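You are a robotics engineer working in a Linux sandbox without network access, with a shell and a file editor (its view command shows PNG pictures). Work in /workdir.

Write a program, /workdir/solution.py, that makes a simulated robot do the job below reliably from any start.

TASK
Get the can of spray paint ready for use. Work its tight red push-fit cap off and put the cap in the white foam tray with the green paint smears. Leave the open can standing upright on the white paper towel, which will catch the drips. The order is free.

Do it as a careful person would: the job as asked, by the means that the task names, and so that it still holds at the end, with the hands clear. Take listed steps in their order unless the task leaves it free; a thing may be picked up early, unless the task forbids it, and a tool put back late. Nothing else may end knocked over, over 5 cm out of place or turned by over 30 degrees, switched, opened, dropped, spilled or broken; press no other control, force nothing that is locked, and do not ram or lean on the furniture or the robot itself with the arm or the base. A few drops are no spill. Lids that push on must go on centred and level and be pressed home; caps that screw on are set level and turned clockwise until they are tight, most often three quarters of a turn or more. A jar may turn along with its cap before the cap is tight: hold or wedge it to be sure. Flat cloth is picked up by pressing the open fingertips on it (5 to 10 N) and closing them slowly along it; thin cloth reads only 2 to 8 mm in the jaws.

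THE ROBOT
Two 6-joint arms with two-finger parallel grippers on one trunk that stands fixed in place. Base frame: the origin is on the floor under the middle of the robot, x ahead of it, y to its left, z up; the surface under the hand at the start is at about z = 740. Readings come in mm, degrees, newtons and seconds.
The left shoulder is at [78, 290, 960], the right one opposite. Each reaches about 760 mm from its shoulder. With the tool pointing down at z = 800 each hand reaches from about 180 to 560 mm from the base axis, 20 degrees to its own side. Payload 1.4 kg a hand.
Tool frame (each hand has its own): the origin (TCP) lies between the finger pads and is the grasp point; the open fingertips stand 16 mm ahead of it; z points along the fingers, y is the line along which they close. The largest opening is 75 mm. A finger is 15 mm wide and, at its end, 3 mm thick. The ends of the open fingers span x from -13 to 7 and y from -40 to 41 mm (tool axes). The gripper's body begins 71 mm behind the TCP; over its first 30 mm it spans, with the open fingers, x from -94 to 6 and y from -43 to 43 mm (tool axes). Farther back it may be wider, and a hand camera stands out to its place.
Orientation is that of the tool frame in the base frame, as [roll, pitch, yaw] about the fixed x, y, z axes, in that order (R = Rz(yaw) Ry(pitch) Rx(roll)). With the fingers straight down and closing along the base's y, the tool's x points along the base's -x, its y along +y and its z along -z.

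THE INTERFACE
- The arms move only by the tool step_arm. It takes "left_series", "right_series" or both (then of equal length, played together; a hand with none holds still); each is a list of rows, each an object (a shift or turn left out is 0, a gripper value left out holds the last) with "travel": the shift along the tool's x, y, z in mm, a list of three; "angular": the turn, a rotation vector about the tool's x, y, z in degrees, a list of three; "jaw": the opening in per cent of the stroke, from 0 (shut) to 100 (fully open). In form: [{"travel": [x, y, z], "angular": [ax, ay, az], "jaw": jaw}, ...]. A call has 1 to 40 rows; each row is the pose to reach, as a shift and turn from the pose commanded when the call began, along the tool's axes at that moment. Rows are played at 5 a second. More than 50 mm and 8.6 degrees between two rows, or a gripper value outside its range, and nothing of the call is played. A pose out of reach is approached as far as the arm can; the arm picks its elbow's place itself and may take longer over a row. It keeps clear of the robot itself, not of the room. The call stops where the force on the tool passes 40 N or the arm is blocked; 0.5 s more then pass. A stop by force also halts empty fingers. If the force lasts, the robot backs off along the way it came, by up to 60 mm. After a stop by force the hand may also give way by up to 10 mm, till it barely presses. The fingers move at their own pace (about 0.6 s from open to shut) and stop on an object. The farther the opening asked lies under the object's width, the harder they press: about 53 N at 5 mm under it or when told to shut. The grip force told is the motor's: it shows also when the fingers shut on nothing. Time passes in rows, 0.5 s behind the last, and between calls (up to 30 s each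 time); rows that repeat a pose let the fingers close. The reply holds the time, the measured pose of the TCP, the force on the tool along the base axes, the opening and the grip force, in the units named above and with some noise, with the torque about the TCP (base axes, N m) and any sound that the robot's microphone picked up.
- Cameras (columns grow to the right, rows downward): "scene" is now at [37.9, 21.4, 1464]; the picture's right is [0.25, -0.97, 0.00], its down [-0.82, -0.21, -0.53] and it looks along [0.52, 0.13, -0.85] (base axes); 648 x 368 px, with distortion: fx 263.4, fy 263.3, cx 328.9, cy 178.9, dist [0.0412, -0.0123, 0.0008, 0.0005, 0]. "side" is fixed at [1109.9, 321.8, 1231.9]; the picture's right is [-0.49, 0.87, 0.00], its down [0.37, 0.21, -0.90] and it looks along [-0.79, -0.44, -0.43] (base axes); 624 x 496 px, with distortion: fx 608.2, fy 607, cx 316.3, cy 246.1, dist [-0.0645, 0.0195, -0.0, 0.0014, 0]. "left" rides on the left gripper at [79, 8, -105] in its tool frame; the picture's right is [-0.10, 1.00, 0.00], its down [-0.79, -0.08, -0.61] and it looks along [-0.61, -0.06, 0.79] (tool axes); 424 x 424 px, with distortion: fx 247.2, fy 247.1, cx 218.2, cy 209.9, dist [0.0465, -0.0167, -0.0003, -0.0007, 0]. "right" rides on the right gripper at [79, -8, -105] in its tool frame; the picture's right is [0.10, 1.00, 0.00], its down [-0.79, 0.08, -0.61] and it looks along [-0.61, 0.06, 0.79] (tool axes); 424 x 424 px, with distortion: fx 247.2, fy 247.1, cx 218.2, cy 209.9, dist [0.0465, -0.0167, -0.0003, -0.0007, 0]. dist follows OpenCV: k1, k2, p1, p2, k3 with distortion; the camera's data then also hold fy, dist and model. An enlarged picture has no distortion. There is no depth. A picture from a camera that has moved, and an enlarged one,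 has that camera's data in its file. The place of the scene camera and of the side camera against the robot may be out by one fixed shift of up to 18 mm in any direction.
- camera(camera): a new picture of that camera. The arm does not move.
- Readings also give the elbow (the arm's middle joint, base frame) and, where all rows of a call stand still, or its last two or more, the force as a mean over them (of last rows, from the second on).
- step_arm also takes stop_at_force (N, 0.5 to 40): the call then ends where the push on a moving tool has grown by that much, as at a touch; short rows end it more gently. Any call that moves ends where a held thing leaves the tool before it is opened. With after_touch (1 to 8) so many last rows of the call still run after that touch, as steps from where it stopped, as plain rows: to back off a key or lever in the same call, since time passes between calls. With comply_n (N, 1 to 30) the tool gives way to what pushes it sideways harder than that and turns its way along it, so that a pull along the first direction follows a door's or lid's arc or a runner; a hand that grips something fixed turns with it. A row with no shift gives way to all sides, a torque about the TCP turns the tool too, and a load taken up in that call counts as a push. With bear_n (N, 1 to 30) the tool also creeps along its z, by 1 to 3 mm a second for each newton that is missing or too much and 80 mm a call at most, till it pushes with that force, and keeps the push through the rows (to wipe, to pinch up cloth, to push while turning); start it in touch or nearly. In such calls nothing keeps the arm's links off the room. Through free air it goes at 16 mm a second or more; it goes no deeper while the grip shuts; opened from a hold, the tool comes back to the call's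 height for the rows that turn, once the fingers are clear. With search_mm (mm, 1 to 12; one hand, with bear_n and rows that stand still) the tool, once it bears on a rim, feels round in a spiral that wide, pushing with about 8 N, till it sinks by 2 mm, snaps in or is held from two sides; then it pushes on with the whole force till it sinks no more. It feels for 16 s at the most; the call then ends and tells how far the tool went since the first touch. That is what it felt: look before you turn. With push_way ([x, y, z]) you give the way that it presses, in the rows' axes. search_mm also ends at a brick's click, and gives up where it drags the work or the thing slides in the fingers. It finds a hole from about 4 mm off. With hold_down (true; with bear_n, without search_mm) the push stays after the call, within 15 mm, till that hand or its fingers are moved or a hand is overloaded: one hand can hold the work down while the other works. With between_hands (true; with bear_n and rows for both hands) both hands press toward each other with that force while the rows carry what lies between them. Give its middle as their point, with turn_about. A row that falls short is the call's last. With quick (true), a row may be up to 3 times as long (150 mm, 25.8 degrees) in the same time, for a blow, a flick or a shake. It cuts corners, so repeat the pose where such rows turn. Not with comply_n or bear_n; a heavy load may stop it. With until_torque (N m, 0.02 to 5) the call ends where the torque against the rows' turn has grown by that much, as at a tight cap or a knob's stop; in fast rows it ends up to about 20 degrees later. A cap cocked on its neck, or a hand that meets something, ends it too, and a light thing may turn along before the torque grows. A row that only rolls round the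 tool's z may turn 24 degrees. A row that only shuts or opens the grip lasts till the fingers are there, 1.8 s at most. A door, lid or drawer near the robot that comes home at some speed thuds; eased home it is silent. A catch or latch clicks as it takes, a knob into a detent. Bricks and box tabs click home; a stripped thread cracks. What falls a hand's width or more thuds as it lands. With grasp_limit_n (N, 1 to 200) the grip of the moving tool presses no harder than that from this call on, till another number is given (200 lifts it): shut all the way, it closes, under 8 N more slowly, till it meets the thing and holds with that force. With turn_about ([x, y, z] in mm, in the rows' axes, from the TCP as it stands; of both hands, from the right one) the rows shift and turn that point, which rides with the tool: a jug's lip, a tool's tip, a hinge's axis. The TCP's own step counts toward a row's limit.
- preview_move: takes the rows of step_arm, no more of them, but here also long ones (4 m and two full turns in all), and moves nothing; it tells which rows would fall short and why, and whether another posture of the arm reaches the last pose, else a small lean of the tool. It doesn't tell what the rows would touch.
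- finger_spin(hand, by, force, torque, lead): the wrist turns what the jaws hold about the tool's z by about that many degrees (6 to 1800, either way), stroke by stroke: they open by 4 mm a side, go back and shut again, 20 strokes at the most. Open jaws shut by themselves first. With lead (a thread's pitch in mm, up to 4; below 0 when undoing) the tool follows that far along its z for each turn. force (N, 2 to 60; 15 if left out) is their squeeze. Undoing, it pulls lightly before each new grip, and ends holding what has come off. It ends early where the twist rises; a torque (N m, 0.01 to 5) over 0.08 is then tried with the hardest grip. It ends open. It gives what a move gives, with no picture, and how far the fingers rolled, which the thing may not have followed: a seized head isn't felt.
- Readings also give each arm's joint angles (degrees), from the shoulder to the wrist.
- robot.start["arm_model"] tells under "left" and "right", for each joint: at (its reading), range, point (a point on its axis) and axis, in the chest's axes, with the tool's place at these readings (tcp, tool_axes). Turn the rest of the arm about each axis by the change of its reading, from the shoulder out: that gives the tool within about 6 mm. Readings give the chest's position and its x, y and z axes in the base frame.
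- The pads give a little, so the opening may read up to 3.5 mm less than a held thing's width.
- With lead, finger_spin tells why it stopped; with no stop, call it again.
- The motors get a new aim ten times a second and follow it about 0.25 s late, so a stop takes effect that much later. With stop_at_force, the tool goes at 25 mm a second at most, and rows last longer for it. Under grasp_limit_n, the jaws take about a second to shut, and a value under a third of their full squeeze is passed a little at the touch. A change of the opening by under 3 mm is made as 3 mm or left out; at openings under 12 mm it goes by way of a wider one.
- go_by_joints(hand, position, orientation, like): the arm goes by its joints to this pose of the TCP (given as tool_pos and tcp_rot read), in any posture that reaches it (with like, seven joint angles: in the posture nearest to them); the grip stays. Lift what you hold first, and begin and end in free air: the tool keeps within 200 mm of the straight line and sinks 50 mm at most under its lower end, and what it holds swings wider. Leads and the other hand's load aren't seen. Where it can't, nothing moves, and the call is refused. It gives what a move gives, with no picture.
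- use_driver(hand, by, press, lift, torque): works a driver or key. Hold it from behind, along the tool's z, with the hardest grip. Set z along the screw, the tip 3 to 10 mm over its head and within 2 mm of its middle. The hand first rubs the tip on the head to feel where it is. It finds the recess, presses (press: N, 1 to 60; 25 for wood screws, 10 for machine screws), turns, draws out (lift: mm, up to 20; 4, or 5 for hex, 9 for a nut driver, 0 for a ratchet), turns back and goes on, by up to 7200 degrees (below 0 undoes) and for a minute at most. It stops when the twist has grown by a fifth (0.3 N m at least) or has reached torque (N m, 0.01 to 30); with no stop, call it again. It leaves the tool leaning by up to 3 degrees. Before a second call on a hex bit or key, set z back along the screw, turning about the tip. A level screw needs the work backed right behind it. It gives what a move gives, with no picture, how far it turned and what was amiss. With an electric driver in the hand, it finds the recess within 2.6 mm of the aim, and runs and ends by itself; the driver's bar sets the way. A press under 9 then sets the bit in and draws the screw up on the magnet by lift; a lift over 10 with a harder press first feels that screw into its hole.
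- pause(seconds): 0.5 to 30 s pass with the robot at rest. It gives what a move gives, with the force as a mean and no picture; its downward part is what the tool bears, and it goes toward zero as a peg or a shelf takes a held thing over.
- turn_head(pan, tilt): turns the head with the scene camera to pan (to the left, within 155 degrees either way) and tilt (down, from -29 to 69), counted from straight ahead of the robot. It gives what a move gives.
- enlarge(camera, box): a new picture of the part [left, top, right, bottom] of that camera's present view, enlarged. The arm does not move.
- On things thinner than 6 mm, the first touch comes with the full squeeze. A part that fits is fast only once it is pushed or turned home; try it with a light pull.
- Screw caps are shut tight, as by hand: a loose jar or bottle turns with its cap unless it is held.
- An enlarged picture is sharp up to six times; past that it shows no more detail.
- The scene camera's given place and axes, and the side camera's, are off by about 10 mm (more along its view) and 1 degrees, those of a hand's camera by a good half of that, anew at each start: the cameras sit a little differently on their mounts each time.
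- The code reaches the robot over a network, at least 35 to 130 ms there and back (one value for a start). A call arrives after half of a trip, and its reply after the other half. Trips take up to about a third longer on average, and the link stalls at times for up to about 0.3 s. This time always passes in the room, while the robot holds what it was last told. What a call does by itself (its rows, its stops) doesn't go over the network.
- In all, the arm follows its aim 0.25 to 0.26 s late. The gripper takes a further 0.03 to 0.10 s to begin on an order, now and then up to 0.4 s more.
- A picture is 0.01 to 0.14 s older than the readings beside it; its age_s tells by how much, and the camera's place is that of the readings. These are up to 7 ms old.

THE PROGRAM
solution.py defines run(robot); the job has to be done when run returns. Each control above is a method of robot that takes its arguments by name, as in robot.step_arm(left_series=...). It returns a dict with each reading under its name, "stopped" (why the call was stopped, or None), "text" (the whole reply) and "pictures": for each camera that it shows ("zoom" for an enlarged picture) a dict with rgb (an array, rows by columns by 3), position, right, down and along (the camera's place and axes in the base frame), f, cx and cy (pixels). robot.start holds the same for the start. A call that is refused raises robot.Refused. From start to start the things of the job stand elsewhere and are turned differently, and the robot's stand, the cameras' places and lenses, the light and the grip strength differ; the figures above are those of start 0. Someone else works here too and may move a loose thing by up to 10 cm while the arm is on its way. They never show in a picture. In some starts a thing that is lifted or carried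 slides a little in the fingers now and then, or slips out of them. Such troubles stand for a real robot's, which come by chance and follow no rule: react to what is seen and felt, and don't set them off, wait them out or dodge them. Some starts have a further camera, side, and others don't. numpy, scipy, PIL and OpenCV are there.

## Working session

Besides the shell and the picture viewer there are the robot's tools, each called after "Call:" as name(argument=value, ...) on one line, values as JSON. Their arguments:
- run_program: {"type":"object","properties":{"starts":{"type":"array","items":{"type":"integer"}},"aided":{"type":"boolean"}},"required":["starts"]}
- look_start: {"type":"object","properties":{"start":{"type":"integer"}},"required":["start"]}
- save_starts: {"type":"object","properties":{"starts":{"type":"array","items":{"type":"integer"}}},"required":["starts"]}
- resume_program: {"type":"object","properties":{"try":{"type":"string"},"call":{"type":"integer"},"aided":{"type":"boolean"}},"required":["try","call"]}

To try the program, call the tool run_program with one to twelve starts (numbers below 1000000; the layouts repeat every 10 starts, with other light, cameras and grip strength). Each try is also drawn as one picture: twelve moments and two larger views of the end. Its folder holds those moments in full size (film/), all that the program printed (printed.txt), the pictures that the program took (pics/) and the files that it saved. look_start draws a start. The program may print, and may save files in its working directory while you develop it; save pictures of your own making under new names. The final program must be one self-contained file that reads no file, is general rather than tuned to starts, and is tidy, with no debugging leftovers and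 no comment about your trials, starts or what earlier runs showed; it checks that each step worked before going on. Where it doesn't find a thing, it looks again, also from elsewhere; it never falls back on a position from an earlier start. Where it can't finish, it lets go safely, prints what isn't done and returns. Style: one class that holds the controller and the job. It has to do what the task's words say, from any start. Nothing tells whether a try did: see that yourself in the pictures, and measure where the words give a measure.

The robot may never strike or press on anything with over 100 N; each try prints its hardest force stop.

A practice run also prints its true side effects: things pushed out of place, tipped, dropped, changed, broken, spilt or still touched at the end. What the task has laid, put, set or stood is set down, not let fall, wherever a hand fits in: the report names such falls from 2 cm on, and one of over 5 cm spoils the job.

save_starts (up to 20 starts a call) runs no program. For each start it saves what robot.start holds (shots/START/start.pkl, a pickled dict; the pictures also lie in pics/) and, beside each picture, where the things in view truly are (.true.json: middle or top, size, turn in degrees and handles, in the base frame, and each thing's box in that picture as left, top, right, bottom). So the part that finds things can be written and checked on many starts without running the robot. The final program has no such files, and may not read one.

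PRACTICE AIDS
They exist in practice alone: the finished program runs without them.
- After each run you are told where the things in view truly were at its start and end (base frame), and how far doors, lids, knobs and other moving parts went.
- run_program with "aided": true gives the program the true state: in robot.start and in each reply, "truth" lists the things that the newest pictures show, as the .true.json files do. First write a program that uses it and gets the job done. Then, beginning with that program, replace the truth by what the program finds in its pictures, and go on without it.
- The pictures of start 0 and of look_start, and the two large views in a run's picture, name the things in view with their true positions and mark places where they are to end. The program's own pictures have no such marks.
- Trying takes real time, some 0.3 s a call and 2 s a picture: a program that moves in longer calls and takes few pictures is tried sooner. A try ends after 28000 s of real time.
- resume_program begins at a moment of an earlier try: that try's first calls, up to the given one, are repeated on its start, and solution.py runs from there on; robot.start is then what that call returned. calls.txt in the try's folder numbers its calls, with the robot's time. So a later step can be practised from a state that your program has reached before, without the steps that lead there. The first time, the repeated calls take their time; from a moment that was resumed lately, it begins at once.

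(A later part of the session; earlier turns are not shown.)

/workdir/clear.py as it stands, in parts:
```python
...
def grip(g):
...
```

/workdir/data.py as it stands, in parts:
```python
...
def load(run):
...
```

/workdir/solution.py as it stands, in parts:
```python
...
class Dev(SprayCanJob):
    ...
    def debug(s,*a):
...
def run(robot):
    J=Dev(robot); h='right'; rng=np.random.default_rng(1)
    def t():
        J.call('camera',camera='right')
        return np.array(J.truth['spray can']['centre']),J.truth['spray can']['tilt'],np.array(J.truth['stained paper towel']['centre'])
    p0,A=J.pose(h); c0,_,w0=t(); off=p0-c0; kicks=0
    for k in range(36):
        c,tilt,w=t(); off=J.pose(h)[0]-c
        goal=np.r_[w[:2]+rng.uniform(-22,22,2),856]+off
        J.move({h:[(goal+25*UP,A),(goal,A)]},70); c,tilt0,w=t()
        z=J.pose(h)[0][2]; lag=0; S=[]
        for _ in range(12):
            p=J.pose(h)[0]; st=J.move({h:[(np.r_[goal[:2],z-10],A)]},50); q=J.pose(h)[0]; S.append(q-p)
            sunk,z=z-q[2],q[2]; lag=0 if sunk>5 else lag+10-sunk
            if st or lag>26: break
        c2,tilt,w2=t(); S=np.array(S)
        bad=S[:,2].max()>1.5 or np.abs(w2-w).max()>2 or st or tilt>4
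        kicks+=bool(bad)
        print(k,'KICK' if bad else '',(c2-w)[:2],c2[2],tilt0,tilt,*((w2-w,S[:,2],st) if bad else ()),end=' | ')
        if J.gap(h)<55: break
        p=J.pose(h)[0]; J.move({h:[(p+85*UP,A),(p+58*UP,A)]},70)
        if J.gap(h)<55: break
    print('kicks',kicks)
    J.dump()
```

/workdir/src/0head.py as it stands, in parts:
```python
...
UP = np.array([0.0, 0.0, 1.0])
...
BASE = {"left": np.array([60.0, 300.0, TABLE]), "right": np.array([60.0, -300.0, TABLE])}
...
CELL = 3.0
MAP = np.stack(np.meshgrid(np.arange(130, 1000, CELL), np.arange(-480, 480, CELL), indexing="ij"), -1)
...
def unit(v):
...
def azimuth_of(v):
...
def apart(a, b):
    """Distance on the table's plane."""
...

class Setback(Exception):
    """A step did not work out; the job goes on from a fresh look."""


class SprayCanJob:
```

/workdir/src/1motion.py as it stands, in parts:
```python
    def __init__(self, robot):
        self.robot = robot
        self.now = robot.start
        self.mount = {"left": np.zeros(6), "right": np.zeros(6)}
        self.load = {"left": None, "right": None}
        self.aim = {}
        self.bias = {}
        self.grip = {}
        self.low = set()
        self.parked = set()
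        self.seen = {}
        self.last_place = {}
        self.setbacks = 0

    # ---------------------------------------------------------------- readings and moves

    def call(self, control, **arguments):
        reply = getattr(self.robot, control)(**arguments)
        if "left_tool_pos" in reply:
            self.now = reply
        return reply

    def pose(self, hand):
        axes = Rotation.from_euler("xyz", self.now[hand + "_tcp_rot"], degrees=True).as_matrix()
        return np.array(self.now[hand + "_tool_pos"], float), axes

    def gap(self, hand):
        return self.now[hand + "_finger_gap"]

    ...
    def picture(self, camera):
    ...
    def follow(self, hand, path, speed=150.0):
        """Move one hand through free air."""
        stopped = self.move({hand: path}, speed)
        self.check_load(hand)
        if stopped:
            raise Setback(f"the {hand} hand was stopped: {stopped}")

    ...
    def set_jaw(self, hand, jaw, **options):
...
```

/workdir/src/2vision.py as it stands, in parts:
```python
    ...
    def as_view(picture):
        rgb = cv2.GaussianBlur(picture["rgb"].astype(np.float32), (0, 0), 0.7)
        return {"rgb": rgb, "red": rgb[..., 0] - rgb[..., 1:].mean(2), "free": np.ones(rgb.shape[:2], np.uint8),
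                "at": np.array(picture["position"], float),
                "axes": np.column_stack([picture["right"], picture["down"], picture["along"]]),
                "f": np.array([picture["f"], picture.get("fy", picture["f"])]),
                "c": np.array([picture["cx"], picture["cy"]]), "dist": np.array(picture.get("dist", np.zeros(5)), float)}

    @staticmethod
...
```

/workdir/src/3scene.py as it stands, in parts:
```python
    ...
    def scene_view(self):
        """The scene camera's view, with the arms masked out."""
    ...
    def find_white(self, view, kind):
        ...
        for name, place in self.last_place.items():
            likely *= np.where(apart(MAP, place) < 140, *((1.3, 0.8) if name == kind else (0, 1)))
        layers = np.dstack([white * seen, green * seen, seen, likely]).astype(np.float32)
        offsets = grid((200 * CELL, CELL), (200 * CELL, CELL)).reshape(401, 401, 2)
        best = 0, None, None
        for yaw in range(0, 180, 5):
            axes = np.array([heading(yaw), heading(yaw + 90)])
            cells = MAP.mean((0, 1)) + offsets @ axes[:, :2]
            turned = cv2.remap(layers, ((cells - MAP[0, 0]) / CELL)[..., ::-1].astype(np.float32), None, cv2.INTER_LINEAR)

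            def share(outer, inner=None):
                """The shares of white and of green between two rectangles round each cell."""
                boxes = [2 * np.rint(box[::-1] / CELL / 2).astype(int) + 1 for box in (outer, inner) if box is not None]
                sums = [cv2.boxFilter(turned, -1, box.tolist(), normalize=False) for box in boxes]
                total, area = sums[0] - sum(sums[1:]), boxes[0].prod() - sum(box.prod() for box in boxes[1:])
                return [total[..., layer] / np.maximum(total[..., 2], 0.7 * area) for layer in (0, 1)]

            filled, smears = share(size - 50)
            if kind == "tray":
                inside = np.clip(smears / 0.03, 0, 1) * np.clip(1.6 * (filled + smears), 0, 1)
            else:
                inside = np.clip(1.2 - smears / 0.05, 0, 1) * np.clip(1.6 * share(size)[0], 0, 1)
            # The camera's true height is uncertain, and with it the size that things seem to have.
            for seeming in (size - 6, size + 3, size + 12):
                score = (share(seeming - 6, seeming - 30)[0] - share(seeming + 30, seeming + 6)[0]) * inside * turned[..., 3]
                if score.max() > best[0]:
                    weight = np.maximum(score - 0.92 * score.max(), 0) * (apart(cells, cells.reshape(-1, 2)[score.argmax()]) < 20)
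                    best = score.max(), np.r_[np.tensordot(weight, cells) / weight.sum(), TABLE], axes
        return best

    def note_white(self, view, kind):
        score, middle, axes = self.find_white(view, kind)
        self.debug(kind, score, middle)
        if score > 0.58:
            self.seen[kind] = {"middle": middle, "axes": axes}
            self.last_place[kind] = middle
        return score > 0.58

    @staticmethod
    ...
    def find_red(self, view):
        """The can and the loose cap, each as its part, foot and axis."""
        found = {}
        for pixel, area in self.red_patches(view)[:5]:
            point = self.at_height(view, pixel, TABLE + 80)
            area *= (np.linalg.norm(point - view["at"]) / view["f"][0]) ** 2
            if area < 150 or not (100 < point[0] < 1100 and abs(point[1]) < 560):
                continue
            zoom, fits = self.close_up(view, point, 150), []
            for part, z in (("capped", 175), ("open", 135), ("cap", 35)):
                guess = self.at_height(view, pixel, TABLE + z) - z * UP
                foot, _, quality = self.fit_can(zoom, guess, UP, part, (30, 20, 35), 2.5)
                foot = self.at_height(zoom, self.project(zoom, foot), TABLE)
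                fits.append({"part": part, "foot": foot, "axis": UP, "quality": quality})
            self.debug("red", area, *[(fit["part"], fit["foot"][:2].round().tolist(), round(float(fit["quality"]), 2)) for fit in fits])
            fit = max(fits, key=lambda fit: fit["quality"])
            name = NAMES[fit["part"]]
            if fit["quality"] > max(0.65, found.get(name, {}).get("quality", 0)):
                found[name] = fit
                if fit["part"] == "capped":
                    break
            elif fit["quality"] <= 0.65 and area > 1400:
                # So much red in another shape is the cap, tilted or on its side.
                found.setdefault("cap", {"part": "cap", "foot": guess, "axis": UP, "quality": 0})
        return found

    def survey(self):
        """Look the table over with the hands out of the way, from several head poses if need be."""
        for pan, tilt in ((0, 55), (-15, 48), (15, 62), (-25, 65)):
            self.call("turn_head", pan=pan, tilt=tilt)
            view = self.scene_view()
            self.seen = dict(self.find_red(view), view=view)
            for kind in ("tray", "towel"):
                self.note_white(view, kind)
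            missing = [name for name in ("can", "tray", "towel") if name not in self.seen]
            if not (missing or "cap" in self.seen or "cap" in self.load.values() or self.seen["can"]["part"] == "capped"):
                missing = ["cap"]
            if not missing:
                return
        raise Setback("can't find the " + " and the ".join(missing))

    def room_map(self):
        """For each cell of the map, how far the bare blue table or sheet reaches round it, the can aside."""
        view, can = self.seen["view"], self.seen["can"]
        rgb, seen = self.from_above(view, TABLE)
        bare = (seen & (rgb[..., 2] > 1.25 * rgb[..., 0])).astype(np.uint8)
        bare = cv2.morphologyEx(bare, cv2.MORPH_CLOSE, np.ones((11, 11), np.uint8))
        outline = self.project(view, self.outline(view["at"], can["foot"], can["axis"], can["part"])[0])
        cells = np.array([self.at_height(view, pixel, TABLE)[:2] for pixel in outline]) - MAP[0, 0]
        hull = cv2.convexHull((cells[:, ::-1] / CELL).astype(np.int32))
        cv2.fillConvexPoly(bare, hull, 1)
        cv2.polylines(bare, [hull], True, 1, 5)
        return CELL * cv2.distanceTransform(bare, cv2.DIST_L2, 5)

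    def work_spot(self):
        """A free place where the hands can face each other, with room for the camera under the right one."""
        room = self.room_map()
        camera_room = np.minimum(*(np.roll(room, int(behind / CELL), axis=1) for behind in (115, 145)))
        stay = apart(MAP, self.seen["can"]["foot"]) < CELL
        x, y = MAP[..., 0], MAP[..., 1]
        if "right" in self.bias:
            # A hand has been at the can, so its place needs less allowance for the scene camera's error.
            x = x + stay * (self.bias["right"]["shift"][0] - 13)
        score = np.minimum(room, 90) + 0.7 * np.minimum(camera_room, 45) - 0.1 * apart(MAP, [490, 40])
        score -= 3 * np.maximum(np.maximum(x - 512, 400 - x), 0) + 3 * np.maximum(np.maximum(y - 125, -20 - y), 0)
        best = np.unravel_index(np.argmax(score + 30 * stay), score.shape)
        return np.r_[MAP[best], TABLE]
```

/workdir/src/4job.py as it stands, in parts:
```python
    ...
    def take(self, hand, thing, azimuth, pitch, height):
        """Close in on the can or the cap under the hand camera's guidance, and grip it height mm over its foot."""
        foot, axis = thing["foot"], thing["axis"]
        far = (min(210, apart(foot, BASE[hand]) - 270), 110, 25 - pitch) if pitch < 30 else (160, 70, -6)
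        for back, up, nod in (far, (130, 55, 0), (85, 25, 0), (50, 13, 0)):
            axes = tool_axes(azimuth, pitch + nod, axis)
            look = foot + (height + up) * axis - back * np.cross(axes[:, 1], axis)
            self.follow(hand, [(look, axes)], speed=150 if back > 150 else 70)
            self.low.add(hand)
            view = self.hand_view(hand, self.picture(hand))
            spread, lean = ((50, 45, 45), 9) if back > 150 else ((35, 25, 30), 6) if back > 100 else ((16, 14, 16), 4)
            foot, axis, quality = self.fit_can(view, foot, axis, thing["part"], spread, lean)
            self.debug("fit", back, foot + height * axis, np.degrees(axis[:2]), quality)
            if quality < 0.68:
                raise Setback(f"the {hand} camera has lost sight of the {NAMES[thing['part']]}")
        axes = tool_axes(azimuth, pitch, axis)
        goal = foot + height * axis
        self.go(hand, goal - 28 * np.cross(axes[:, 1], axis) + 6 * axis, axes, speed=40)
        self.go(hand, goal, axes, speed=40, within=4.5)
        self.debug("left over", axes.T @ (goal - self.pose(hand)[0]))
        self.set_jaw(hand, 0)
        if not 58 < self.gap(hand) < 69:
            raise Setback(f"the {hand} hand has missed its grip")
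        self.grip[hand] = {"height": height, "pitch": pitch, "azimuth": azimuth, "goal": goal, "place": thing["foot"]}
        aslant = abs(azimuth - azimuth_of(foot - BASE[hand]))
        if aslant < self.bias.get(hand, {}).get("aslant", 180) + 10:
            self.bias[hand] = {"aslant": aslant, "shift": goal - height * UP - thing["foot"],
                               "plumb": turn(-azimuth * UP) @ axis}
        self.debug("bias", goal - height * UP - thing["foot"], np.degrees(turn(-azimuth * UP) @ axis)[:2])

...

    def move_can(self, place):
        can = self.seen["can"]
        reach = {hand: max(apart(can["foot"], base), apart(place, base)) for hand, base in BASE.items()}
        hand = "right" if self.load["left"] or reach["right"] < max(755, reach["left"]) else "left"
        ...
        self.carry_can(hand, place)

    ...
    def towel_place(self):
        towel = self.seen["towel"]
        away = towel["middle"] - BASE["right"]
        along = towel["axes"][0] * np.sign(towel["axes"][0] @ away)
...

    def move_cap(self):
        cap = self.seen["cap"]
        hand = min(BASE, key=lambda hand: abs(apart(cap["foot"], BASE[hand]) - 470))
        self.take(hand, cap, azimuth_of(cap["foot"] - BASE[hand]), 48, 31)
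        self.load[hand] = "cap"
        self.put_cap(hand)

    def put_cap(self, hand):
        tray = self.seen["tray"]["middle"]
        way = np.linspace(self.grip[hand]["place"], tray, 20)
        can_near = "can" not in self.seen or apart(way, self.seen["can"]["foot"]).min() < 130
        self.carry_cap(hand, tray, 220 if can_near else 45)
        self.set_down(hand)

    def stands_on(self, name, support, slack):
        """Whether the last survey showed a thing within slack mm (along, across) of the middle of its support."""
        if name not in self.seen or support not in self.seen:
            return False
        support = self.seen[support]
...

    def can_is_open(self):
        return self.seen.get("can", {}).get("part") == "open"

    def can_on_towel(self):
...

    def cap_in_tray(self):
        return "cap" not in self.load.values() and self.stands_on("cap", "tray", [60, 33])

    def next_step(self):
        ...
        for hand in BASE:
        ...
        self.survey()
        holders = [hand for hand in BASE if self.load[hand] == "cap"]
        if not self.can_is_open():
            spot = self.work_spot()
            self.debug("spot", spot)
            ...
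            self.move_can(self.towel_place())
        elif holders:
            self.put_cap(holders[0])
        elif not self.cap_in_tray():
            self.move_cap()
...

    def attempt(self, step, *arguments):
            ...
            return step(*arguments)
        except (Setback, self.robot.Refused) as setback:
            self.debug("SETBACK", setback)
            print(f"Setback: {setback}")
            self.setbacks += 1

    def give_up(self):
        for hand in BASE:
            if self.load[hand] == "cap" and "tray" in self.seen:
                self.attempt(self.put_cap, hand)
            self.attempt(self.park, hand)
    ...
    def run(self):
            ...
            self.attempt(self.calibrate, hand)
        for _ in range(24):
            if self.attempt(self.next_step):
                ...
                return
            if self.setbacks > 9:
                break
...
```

```bash
cd /workdir; ls runs | tail -8; ls runs/029* | head; for f in runs/02[89]*/*/dev.txt; do echo -n "$f "; grep -E "uncap t|carry_cap t" $f | grep -oE "L \[[^|]*g[0-9.]+/[0-9]+" | grep -oE "g[0-9.]+/[0-9]+" | tr '\n' ' '; echo; done 2>/dev/null | head -30; cat summ.py; cat smoke.py
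```

```text
030_start47
030_start48
030_start49
030_start50
030_start51
030_start52
031_start49
032_start49
runs/029_start35:
calls.txt
dev.txt
film
film.png
log.pkl
pics
printed.txt
solution.py

runs/02[89]*/*/dev.txt 
import re,sys,glob,os,numpy as np
for run in sys.argv[1:]:
    print('==',run); prev={}; last=None; slid=[]; W=[]
    for l in open(run+'/dev.txt'):
        l=l.rstrip()
        if 'SETBACK' in l or 'Error' in l: print('  ',last.split()[0],l.strip()[:150])
        m=re.search(r'# fit (\d+) .* ([\d.]+)$',l)
        if m and float(m[2])<0.78: print('   low',last[:30],m[1],m[2])
        m=re.search(r'# slid (\S+) (\S+)',l)
        if m and (m[1] not in('0','1','-1') or float(m[2])<0.85): slid.append(last.split()[0]+':'+m[1]+'/'+m[2])
        m=re.search(r'# (tray|towel) (\S+)',l)
        if m and float(m[2])<0.5: W.append(last.split()[0]+':'+m[1]+m[2])
        if ('heard' in l and not ('heard:pop' in l and 'uncap t' in l)) or 'stopped' in l and l[0].isdigit(): print('  ',l.split('|')[0],re.sub(r'.*g[\d.]+/\d+','',l)[:100])
        m=re.search(r'^(\d+) (\S*) (?:camera|enlarge|turn_head) \S+ (\[.*\])',l)
        if m:
            T={n:(np.array(c),t) for n,c,t in eval(m[3])}
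            for n in(' tray','towel'):
                if n in T and n in prev and np.linalg.norm(T[n][0]-prev[n][0])>14: print('  ',m[1],m[2],n,'moved',T[n][0]-prev[n][0])
            if 'y can' in T and 'y can' in prev and ('take' in m[2] or 'survey' in m[2]) and prev['y can'][0][2]<835 and np.linalg.norm(T['y can'][0]-prev['y can'][0])>8: print('  ',m[1],m[2],'can moved',T['y can'][0]-prev['y can'][0],T['y can'][1])
            if 'hop' in m[2] and 'y can' in T and not 845<T['y can'][0][2]<878: print('  ',m[1],'hover',T['y can'][0][2]-830,T['y can'][1])
            if 'set_down' in m[2]:
                n='lid' if 'put_cap' in m[2] else 'y can'
                if n in T and T[n][1]>4: print('  ',m[1],m[2].split('/')[0],'tilt',T[n][1])
            prev.update(T)
        if l and l[0].isdigit(): last=l
    c,l,t,w=[prev[k][0] for k in('y can','lid',' tray','towel')]
    print('   end',last.split()[0],'can-towel',c-w,prev['y can'][1],'cap-tray',l-t,prev['lid'][1],'slid',*slid,'white',*W,open(run+'/printed.txt').read().strip().split('\n')[-1][:100])
"""Static check: every self.x used is defined; then play the program against a recorded log while the calls match."""
import re,sys,os,pickle,ast,builtins
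src=open('/workdir/solution.py').read(); tree=ast.parse(src)
used=set(re.findall(r'\b(?:self|s)\.(\w+)',src)); defined=set(re.findall(r'def (\w+)',src))|set(re.findall(r'(?:self|s)\.(\w+)\s*=[^=]',src))
print('undefined attrs:',used-defined)
names={n.id for n in ast.walk(tree) if isinstance(n,ast.Name) and isinstance(n.ctx,ast.Load)}
bound={n.id for n in ast.walk(tree) if isinstance(n,ast.Name) and not isinstance(n.ctx,ast.Load)}|{n.arg for n in ast.walk(tree) if isinstance(n,ast.arg)}|{n.name for n in ast.walk(tree) if isinstance(n,(ast.FunctionDef,ast.ClassDef,ast.ExceptHandler))}|{(a.asname or a.name) for n in ast.walk(tree) if isinstance(n,(ast.Import,ast.ImportFrom)) for a in n.names}
print('undefined names:',names-bound-set(dir(builtins)))
if len(sys.argv)>1:
    L=[x for x in pickle.load(open(sys.argv[1]+'/log.pkl','rb')) if not (x[0].endswith('set_jaw') and x[1]['pictures'])]; sys.path.insert(0,'/workdir'); import solution as S
    os.makedirs('/tmp/rp',exist_ok=True); os.chdir('/tmp/rp')
    class End(BaseException): pass
    class Fake:
        Refused=ZeroDivisionError
        def __init__(s): s.start=L[0][1]; s.i=0; s.last=s.start; s.pics={}
        def __getattr__(s,n):
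            def f(**a):
                want={'camera':a.get('camera'),'enlarge':'zoom'}.get(n)
                for j in range(s.i+1,min(len(L),s.i+2)):
                    r=L[j][1]
                    if (want in r['pictures']) if want else not r['pictures']:
                        s.i=j
                        if want: s.pics[want]=r
                        else: s.last=r
                        return r
                s.miss=s.__dict__.get('miss',0)+1
                if s.miss>int(sys.argv[2]): raise End
                return s.pics.get(want,s.last)
            return f
    F=Fake()
    try: S.run(F)
    except End: pass
    print('played',F.i,'of',len(L))
```

```bash
cd /workdir; for f in runs/02[89]_*/dev.txt; do echo -n "$f "; grep -E "uncap t|carry_cap t" $f | grep -oE "L \[[^|]*g[0-9.]+/[0-9]+" | grep -oE "g[0-9.]+/[0-9]+" | tr '\n' ' '; echo; done 2>/dev/null | head -30; grep -n "move_cap" runs/030*/dev.txt | grep -E " t " | cut -c1-220 | head -30
```

```text
runs/028_start23/dev.txt g64.8/53 g64.8/53 g64.8/53 g64.8/54 
runs/028_start26/dev.txt g65.0/54 g65.0/54 g65.0/54 g65.0/54 
runs/028_start29/dev.txt g65.0/57 g65.0/57 g65.0/57 g65.0/56 
runs/028_start32/dev.txt g64.5/57 g64.5/57 g64.5/56 g64.5/57 
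runs/028_start33/dev.txt g64.1/53 g64.1/53 g64.1/52 g64.1/53 g63.8/52 
runs/028_start34/dev.txt g64.8/57 g64.8/57 g64.8/56 g64.8/57 
runs/029_start35/dev.txt g64.3/52 g64.3/52 g63.9/50 g63.8/50 
runs/029_start36/dev.txt g64.6/54 g64.6/54 g64.6/54 g64.6/54 
runs/029_start37/dev.txt g64.6/50 g64.6/50 g64.6/50 g64.3/48 
runs/029_start38/dev.txt g63.9/50 g63.9/49 g64.3/50 g64.3/49 
runs/029_start39/dev.txt g65.0/57 g65.0/57 g65.0/57 g65.0/57 
runs/029_start40/dev.txt g64.8/53 g64.8/53 g64.8/52 g64.8/53 
runs/029_start41/dev.txt g63.8/50 g63.8/50 g63.8/50 g63.8/50 
runs/029_start42/dev.txt g63.8/57 g63.8/57 g63.8/57 g63.8/57 
runs/029_start43/dev.txt g65.0/53 g65.0/53 g65.0/53 g65.0/52 
runs/029_start44/dev.txt g64.9/58 g64.9/56 g64.9/57 g64.9/57 
runs/029_start45/dev.txt g64.7/52 g64.6/51 g64.3/50 g64.3/50 
runs/029_start46/dev.txt g65.0/54 g65.0/54 g65.0/54 g65.0/54 
runs/030_start48/dev.txt:175:117 move_cap/take t 192.1 | L [613.8 156.5 842.7] [-180.   48.  166.] F[-11.   3.   2.] g75.0/0 
runs/030_start48/dev.txt:178:119 move_cap/take t 194.1 | L [640.5 122.  832.2] [179.  45. 164.] F[-8.  2. -0.] g75.0/0 
runs/030_start48/dev.txt:181:121 move_cap/take t 196.1 | L [681.  110.4 801.6] [180.  44. 164.] F[-10.   3.   0.] g75.0/0 
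runs/030_start48/dev.txt:184:123 move_cap/take t 197.6 | L [700.7 106.2 789.3] [180.  44. 165.] F[-7.  2.  1.] g75.0/0  left hand out of reach, approached as far as the arm can:row 3 (row 3: the arm is stretched; short b
runs/030_start48/dev.txt:187:125 move_cap/take t 199.0 | L [701.2 106.3 792.1] [-180.   44.  165.] F[-2.  1.  1.] g75.0/0  left hand out of reach, approached as far as the arm can:row 2 (row 2: the arm is stretched; shor
runs/030_start48/dev.txt:202:133 move_cap/take t 217.0 | L [609.8 153.8 841.9] [-180.   47.  165.] F[-1. -1.  0.] g75.0/0 
runs/030_start48/dev.txt:205:135 move_cap/take t 219.0 | L [640.7 123.  832.7] [179.  45. 164.] F[-8.  3.  0.] g75.0/0 
runs/030_start48/dev.txt:208:137 move_cap/take t 221.0 | L [680.2 111.1 800. ] [180.  44. 165.] F[-16.   6.   2.] g75.0/0 
runs/030_start48/dev.txt:211:139 move_cap/take t 222.6 | L [701.2 107.7 794.1] [180.  44. 165.] F[-11.   3.   2.] g75.0/0  left hand out of reach, approached as far as the arm can:row 3 (row 3: the arm is stretched; shor
runs/030_start48/dev.txt:214:141 move_cap/take t 223.8 | L [701.6 107.3 794.8] [180.  44. 165.] F[-7.  3.  2.] g75.0/0  left hand out of reach, approached as far as the arm can:row 1 (row 1: the arm is stretched; short b
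runs/030_start48/dev.txt:229:149 move_cap/take t 241.7 | L [609.5 153.2 842.7] [-179.   48.  166.] F[-6.  2.  0.] g75.0/0 
runs/030_start48/dev.txt:232:151 move_cap/take t 243.7 | L [640.5 121.6 833.4] [179.  44. 163.] F[-12.   4.   0.] g75.0/0 
runs/030_start48/dev.txt:235:153 move_cap/take t 245.7 | L [680.9 110.6 802.2] [179.  44. 164.] F[-12.   4.   1.] g75.0/0 
runs/030_start48/dev.txt:238:155 move_cap/take t 247.3 | L [698.8 108.2 788.1] [-180.   43.  165.] F[-6.  2.  1.] g75.0/0  left hand out of reach, approached as far as the arm can:row 3 (row 3: the arm is stretched; shor
runs/030_start48/dev.txt:241:157 move_cap/take t 248.7 | L [700.1 107.7 791. ] [-180.   44.  165.] F[-5.  2.  1.] g75.0/0  left hand out of reach, approached as far as the arm can:row 2 (row 2: the arm is stretched; shor
runs/030_start48/dev.txt:256:165 move_cap/take t 267.0 | L [611.  156.6 841.2] [-180.   48.  166.] F[-9.  3.  1.] g75.0/0 
runs/030_start48/dev.txt:259:167 move_cap/take t 269.0 | L [639.4 121.2 833.9] [179.  44. 163.] F[-8.  2.  0.] g75.0/0 
runs/030_start48/dev.txt:262:169 move_cap/take t 271.0 | L [679.2 110.3 800.2] [180.  44. 165.] F[-14.   4.   1.] g75.0/0 
runs/030_start48/dev.txt:265:171 move_cap/take t 272.7 | L [700.2 108.4 788.7] [-180.   44.  165.] F[-6.  2.  2.] g75.0/0  left hand out of reach, approached as far as the arm can:row 3 (row 3: the arm is stretched; shor
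runs/030_start48/dev.txt:268:173 move_cap/take t 274.1 | L [702.9 107.5 792.7] [-180.   44.  165.] F[-0. -0. -0.] g75.0/0  left hand out of reach, approached as far as the arm can:row 2 (row 2: the arm is stretched; shor
runs/030_start48/dev.txt:269:174 move_cap/take t 275.2 | L [702.2 108.5 790.5] [-180.   44.  165.] F[-0.  0.  1.] g75.0/0  left hand out of reach, approached as far as the arm can:row 2 (row 2: the arm is stretched; shor
runs/030_start48/dev.txt:270:175 move_cap/take t 276.2 | L [699.4 109.5 780.6] [-180.   43.  165.] F[-2. -1.  1.] g75.0/0  left hand out of reach, approached as far as the arm can:row 2 (row 2: the arm is stretched; shor
runs/030_start48/dev.txt:271:176 move_cap/take t 277.2 | L [702.6 109.  785.6] [-180.   44.  165.] F[ 0. -0.  1.] g75.0/0  left hand out of reach, approached as far as the arm can:row 2 (row 2: the arm is stretched; shor
runs/030_start48/dev.txt:286:184 move_cap/take t 295.7 | L [610.5 153.9 844.6] [180.  48. 165.] F[-8.  2.  1.] g75.0/0 
runs/030_start48/dev.txt:289:186 move_cap/take t 297.7 | L [638.8 122.1 833.1] [179.  44. 164.] F[-6.  3.  1.] g75.0/0 
runs/030_start48/dev.txt:292:188 move_cap/take t 299.7 | L [680.3 110.9 801.2] [179.  44. 164.] F[-12.   4.   2.] g75.0/0 
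runs/030_start48/dev.txt:295:190 move_cap/take t 301.3 | L [700.  107.  790.3] [180.  44. 165.] F[-8.  2.  2.] g75.0/0  left hand out of reach, approached as far as the arm can:row 3 (row 3: the arm is stretched; short b
runs/030_start48/dev.txt:298:192 move_cap/take t 302.7 | L [700.1 107.2 791.6] [180.  44. 165.] F[-2.  1.  2.] g75.0/0  left hand out of reach, approached as far as the arm can:row 2 (row 2: the arm is stretched; short b
runs/030_start48/dev.txt:313:200 move_cap/take t 320.9 | L [611.1 154.  842.9] [-180.   47.  166.] F[-7.  3.  2.] g75.0/0 
runs/030_start48/dev.txt:316:202 move_cap/take t 322.9 | L [640.6 122.6 830.8] [179.  45. 164.] F[-8.  3.  1.] g75.0/0 
```

```bash
cd /workdir; cp -r src src_bak_030; python3 - <<'EOF'
import re
def sub(f, a, b, n=1):
    s=open(f).read()
    assert s.count(a)>=1, (f,a)
    if n==1: assert s.count(a)==1, (f,a,s.count(a))
    open(f,'w').write(s.replace(a,b))
H,M,V,S,J=['src/'+n+'.py' for n in('0head','1motion','2vision','3scene','4job')]
sub(H,'''class Setback(Exception):
    """A step did not work out; the job goes on from a fresh look."""


class SprayCanJob:
    def __init__(self, robot):
        self.robot = robot
        self.now = robot.start
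        self.mount = {"left": np.zeros(6), "right": np.zeros(6)}
        self.load = {"left": None, "right": None}
        self.aim = {}
        self.bias = {}
        self.grip = {}
        self.low = set()
        self.parked = set()
        self.seen = {}
        self.last_place = {}
        self.setbacks = 0
''','''class SprayCanJob:
    """Looks the table over, does the step that is due, and looks again.
    A step that does not work out raises RuntimeError, and the job goes on from a fresh look."""

    def __init__(self, robot):
        self.robot = robot
        self.now = robot.start  # the newest readings
        self.mount = {hand: np.zeros(6) for hand in BASE}  # how each hand camera is off its given place
        self.load = {hand: None for hand in BASE}  # what each hand bears
        self.aim = {}  # each hand's commanded axes
        self.bias = {}  # how each arm's readings differ from the scene camera and from the plumb line
        self.grip = {}  # how each hand holds its thing, and where it is taking it
        self.low = set()  # hands that are down among the things
        self.parked = set()
        self.seen = {}  # what the last survey found
        self.last_place = {}  # where the tray and the towel were last seen
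        self.setbacks = 0  # since the last good grip
''')
for f in (M,S,J): sub(f,'raise Setback(','raise RuntimeError(',n=0)
sub(V,'''                "c": np.array([picture["cx"], picture["cy"]]), "dist": np.array(picture.get("dist", np.zeros(5)), float)}''',
'''                "c": np.array([picture["cx"], picture["cy"]]),
                "dist": np.array(picture.get("dist", np.zeros(5)), float)}''')
sub(S,'''            turned = cv2.remap(layers, ((cells - MAP[0, 0]) / CELL)[..., ::-1].astype(np.float32), None, cv2.INTER_LINEAR)
''','''            indices = ((cells - MAP[0, 0]) / CELL)[..., ::-1].astype(np.float32)
            turned = cv2.remap(layers, indices, None, cv2.INTER_LINEAR)
''')
sub(S,'''                boxes = [2 * np.rint(box[::-1] / CELL / 2).astype(int) + 1 for box in (outer, inner) if box is not None]
''','''                boxes = [box for box in (outer, inner) if box is not None]
                boxes = [2 * np.rint(box[::-1] / CELL / 2).astype(int) + 1 for box in boxes]
''')
sub(S,'''                score = (share(seeming - 6, seeming - 30)[0] - share(seeming + 30, seeming + 6)[0]) * inside * turned[..., 3]
                if score.max() > best[0]:
                    weight = np.maximum(score - 0.92 * score.max(), 0) * (apart(cells, cells.reshape(-1, 2)[score.argmax()]) < 20)
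''','''                border = share(seeming - 6, seeming - 30)[0] - share(seeming + 30, seeming + 6)[0]
                score = border * inside * turned[..., 3]
                if score.max() > best[0]:
                    near_peak = apart(cells, cells.reshape(-1, 2)[score.argmax()]) < 20
                    weight = np.maximum(score - 0.92 * score.max(), 0) * near_peak
''')
sub(S,'''            self.last_place[kind] = middle
        return score > 0.58
''','''            self.last_place[kind] = middle
''')
sub(S,'''                fits.append({"part": part, "foot": foot, "axis": UP, "quality": quality})''','''                fits.append({"part": part, "foot": foot, "axis": UP, "quality": quality, "view": view})''')
sub(S,'''        for pan, tilt in ((0, 55), (-15, 48), (15, 62), (-25, 65)):
            self.call("turn_head", pan=pan, tilt=tilt)
            view = self.scene_view()
            self.seen = dict(self.find_red(view), view=view)
            for kind in ("tray", "towel"):
                self.note_white(view, kind)
            missing = [name for name in ("can", "tray", "towel") if name not in self.seen]
            if not (missing or "cap" in self.seen or "cap" in self.load.values() or self.seen["can"]["part"] == "capped"):
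                missing = ["cap"]
            if not missing:
                return
        raise RuntimeError("can't find the " + " and the ".join(missing))
''','''        self.seen = {}
        for pan, tilt in ((0, 55), (-15, 48), (15, 62), (-25, 65)):
            self.call("turn_head", pan=pan, tilt=tilt)
            view = self.scene_view()
            self.seen.update(self.find_red(view))
            for kind in ("tray", "towel"):
                self.note_white(view, kind)
            if self.sees("can", "tray", "towel") and (self.sees("cap") or self.cap_holder() or not self.can_is_open()):
                return

    def sees(self, *names):
        return all(name in self.seen for name in names)

    def found(self, name):
        if not self.sees(name):
            raise RuntimeError(f"can't find the {name}")
        return self.seen[name]
''')
sub(S,'''        view, can = self.seen["view"], self.seen["can"]
''','''        can = self.found("can")
        view = can["view"]
''')
sub(S,'''apart(MAP, self.seen["can"]["foot"]) < CELL''','''apart(MAP, self.found("can")["foot"]) < CELL''')
sub(J,'''        far = (min(210, apart(foot, BASE[hand]) - 270), 110, 25 - pitch) if pitch < 30 else (160, 70, -6)
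''','''        far = (210, 110, 25 - pitch) if pitch < 30 else (160, 70, -6)
''')
sub(J,'''            self.follow(hand, [(look, axes)], speed=150 if back > 150 else 70)
''','''            out = (look - BASE[hand]) * [1, 1, 0]
            look += max(270 - np.linalg.norm(out), 0) * unit(out)
            self.follow(hand, [(look, axes)], speed=150 if back > 150 else 70)
''')
sub(J,'quality < 0.68','quality < 0.64')
sub(J,'''        self.set_jaw(hand, 0)
        if not 58 < self.gap(hand) < 69:
            raise RuntimeError(f"the {hand} hand has missed its grip")
''','''        # A loose cap is thin and gives in a hard grip.
        loose = thing["part"] == "cap"
        self.set_jaw(hand, 0, grasp_limit_n=20 if loose else 200)
        if not (50 if loose else 58) < self.gap(hand) < 69:
            raise RuntimeError(f"the {hand} hand has missed its grip")
        self.setbacks = 0
''')
sub(J,'''    def move_can(self, place):
        can = self.seen["can"]
''','''    def move_can(self, place):
        can = self.found("can")
''')
sub(J,'''        can = self.seen["can"]
        self.take("right", can, 90, 14, 100)''','''        can = self.found("can")
        self.take("right", can, 90, 14, 100)''')
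sub(J,'''        towel = self.seen["towel"]
''','''        """The towel's middle, or a little nearer where that is at the end of the right arm's reach."""
        towel = self.found("towel")
''')
sub(J,'''        cap = self.seen["cap"]
        hand = min(BASE, key=lambda hand: abs(apart(cap["foot"], BASE[hand]) - 470))
        self.take(hand, cap, azimuth_of(cap["foot"] - BASE[hand]), 48, 31)
''','''        cap, tray = self.found("cap"), self.found("tray")["middle"]
        reach = {hand: apart(cap["foot"], base) for hand, base in BASE.items()}
        hand = min(BASE, key=lambda hand: abs(reach[hand] - 520) + max(330 - apart(tray, BASE[hand]), 0))
        pitch = np.interp(reach[hand], [350, 450, 630, 680], [65, 48, 48, 40])
        self.take(hand, cap, azimuth_of(cap["foot"] - BASE[hand]), pitch, 31)
''')
sub(J,'''        tray = self.seen["tray"]["middle"]
        way = np.linspace(self.grip[hand]["place"], tray, 20)
        can_near = "can" not in self.seen or apart(way, self.seen["can"]["foot"]).min() < 130
''','''        tray = self.found("tray")["middle"]
        way = np.linspace(self.pose(hand)[0], tray, 20)
        can_near = not self.sees("can") or apart(way, self.seen["can"]["foot"]).min() < 130
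''')
sub(J,'''        if name not in self.seen or support not in self.seen:
''','''        if not self.sees(name, support):
''')
sub(J,'''        return self.seen.get("can", {}).get("part") == "open"
''','''        return self.sees("can") and self.seen["can"]["part"] == "open"
''')
sub(J,'''    def cap_in_tray(self):
        return "cap" not in self.load.values() and self.stands_on("cap", "tray", [60, 33])
''','''    def cap_holder(self):
        return next((hand for hand in BASE if self.load[hand] == "cap"), None)

    def cap_in_tray(self):
        return not self.cap_holder() and self.stands_on("cap", "tray", [60, 33])
''')
sub(J,'''        holders = [hand for hand in BASE if self.load[hand] == "cap"]
        if not self.can_is_open():
''','''        holder = self.cap_holder()
        if holder and (self.can_on_towel() or not self.sees("can", "towel")
                       or apart(self.pose(holder)[0], self.seen["can"]["foot"]) < 80):
            self.put_cap(holder)
        elif not (holder or self.can_is_open()):
''')
sub(J,'''        elif holders:
            self.put_cap(holders[0])
''','')
sub(J,'''except (Setback, self.robot.Refused) as setback''','''except (RuntimeError, ValueError, cv2.error, self.robot.Refused) as setback''')
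sub(J,'''            self.setbacks += 1

    def give_up(self):
''','''            self.setbacks += 1
            return None

    def give_up(self):
        """Put down what the hands hold, take them clear and tell what is not done."""
''')
sub(J,'''self.load[hand] == "cap" and "tray" in self.seen:''','''self.load[hand] == "cap" and self.sees("tray"):''')
sub(J,'''range(24):''','''range(36):''')
sub(J,'''self.setbacks > 9''','''self.setbacks > 6''')
s=open(J).read().rstrip('\n')+'\n'; open(J,'w').write(s)
EOF
cat > final.sh <<'EOF'
cat src/0head.py src/1motion.py src/2vision.py src/3scene.py src/4job.py | grep -v '^ *self\.debug(' > solution.py
printf '\n\ndef run(robot):\n    SprayCanJob(robot).run()\n' >> solution.py
python3 -c "import solution"; awk 'length>120{print FILENAME": "FNR": "length}' solution.py
EOF
sh final.sh; python3 smoke.py; python3 smoke.py runs/029_start36 25; tail -75 solution.py
```

```text
solution.py: 192: 121
solution.py: 449: 122
solution.py: 465: 125
solution.py: 467: 130
solution.py: 529: 122
solution.py: 622: 121
undefined attrs: set()
undefined names: set()
undefined attrs: set()
undefined names: set()
Setback: can't find the can
played 71 of 143
        if name not in self.seen or support not in self.seen:
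            return False
        support = self.seen[support]
        return np.all(np.abs(support["axes"] @ (self.seen[name]["foot"] - support["middle"])) < slack)

    def can_is_open(self):
        return self.seen.get("can", {}).get("part") == "open"

    def can_on_towel(self):
        return self.stands_on("can", "towel", [55, 30])

    def cap_in_tray(self):
        return "cap" not in self.load.values() and self.stands_on("cap", "tray", [60, 33])

    def next_step(self):
        """Look, and do what is due next; True when all is done."""
        for hand in BASE:
            self.check_load(hand)
            if self.load[hand] != "cap":
                self.park(hand)
        self.survey()
        holders = [hand for hand in BASE if self.load[hand] == "cap"]
        if not self.can_is_open():
            spot = self.work_spot()
            if apart(spot, self.seen["can"]["foot"]) > 10:
                self.move_can(spot)
            else:
                self.uncap()
        elif not self.can_on_towel():
            self.move_can(self.towel_place())
        elif holders:
            self.put_cap(holders[0])
        elif not self.cap_in_tray():
            self.move_cap()
        else:
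            return True
        return False

    def attempt(self, step, *arguments):
        """What a step gives, or None where it met a setback."""
        try:
            return step(*arguments)
        except (Setback, self.robot.Refused) as setback:
            print(f"Setback: {setback}")
            self.setbacks += 1

    def give_up(self):
        for hand in BASE:
            if self.load[hand] == "cap" and "tray" in self.seen:
                self.attempt(self.put_cap, hand)
            self.attempt(self.park, hand)
        self.attempt(self.survey)
        goals = {"the cap is not seen to be off": self.can_is_open(),
                 "the can is not seen upright on the towel": self.can_on_towel(),
                 "the cap is not seen in the tray": self.cap_in_tray()}
        undone = [text for text, met in goals.items() if not met]
        print("Not done: " + "; ".join(undone) if undone else "Done.")

    def run(self):
        for hand in BASE:
            self.attempt(self.park, hand)
            self.attempt(self.calibrate, hand)
        for _ in range(24):
            if self.attempt(self.next_step):
                print("Done.")
                return
            if self.setbacks > 9:
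                break
        self.give_up()




def run(robot):
    SprayCanJob(robot).run()Traceback (most recent call last):
  File "<stdin>", line 8, in <module>
  File "<stdin>", line 4, in sub
AssertionError: ('src/0head.py', 'class Setback(Exception):\n    """A step did not work out; the job goes on from a fresh look."""\n\n\nclass SprayCanJob:\n    def __init__(self, robot):\n        self.robot = robot\n        self.now = robot.start\n        self.mount = {"left": np.zeros(6), "right": np.zeros(6)}\n        self.load = {"left": None, "right": None}\n        self.aim = {}\n        self.bias = {}\n        self.grip = {}\n        self.low = set()\n        self.parked = set()\n        self.seen = {}\n        self.last_place = {}\n        self.setbacks = 0\n')
```

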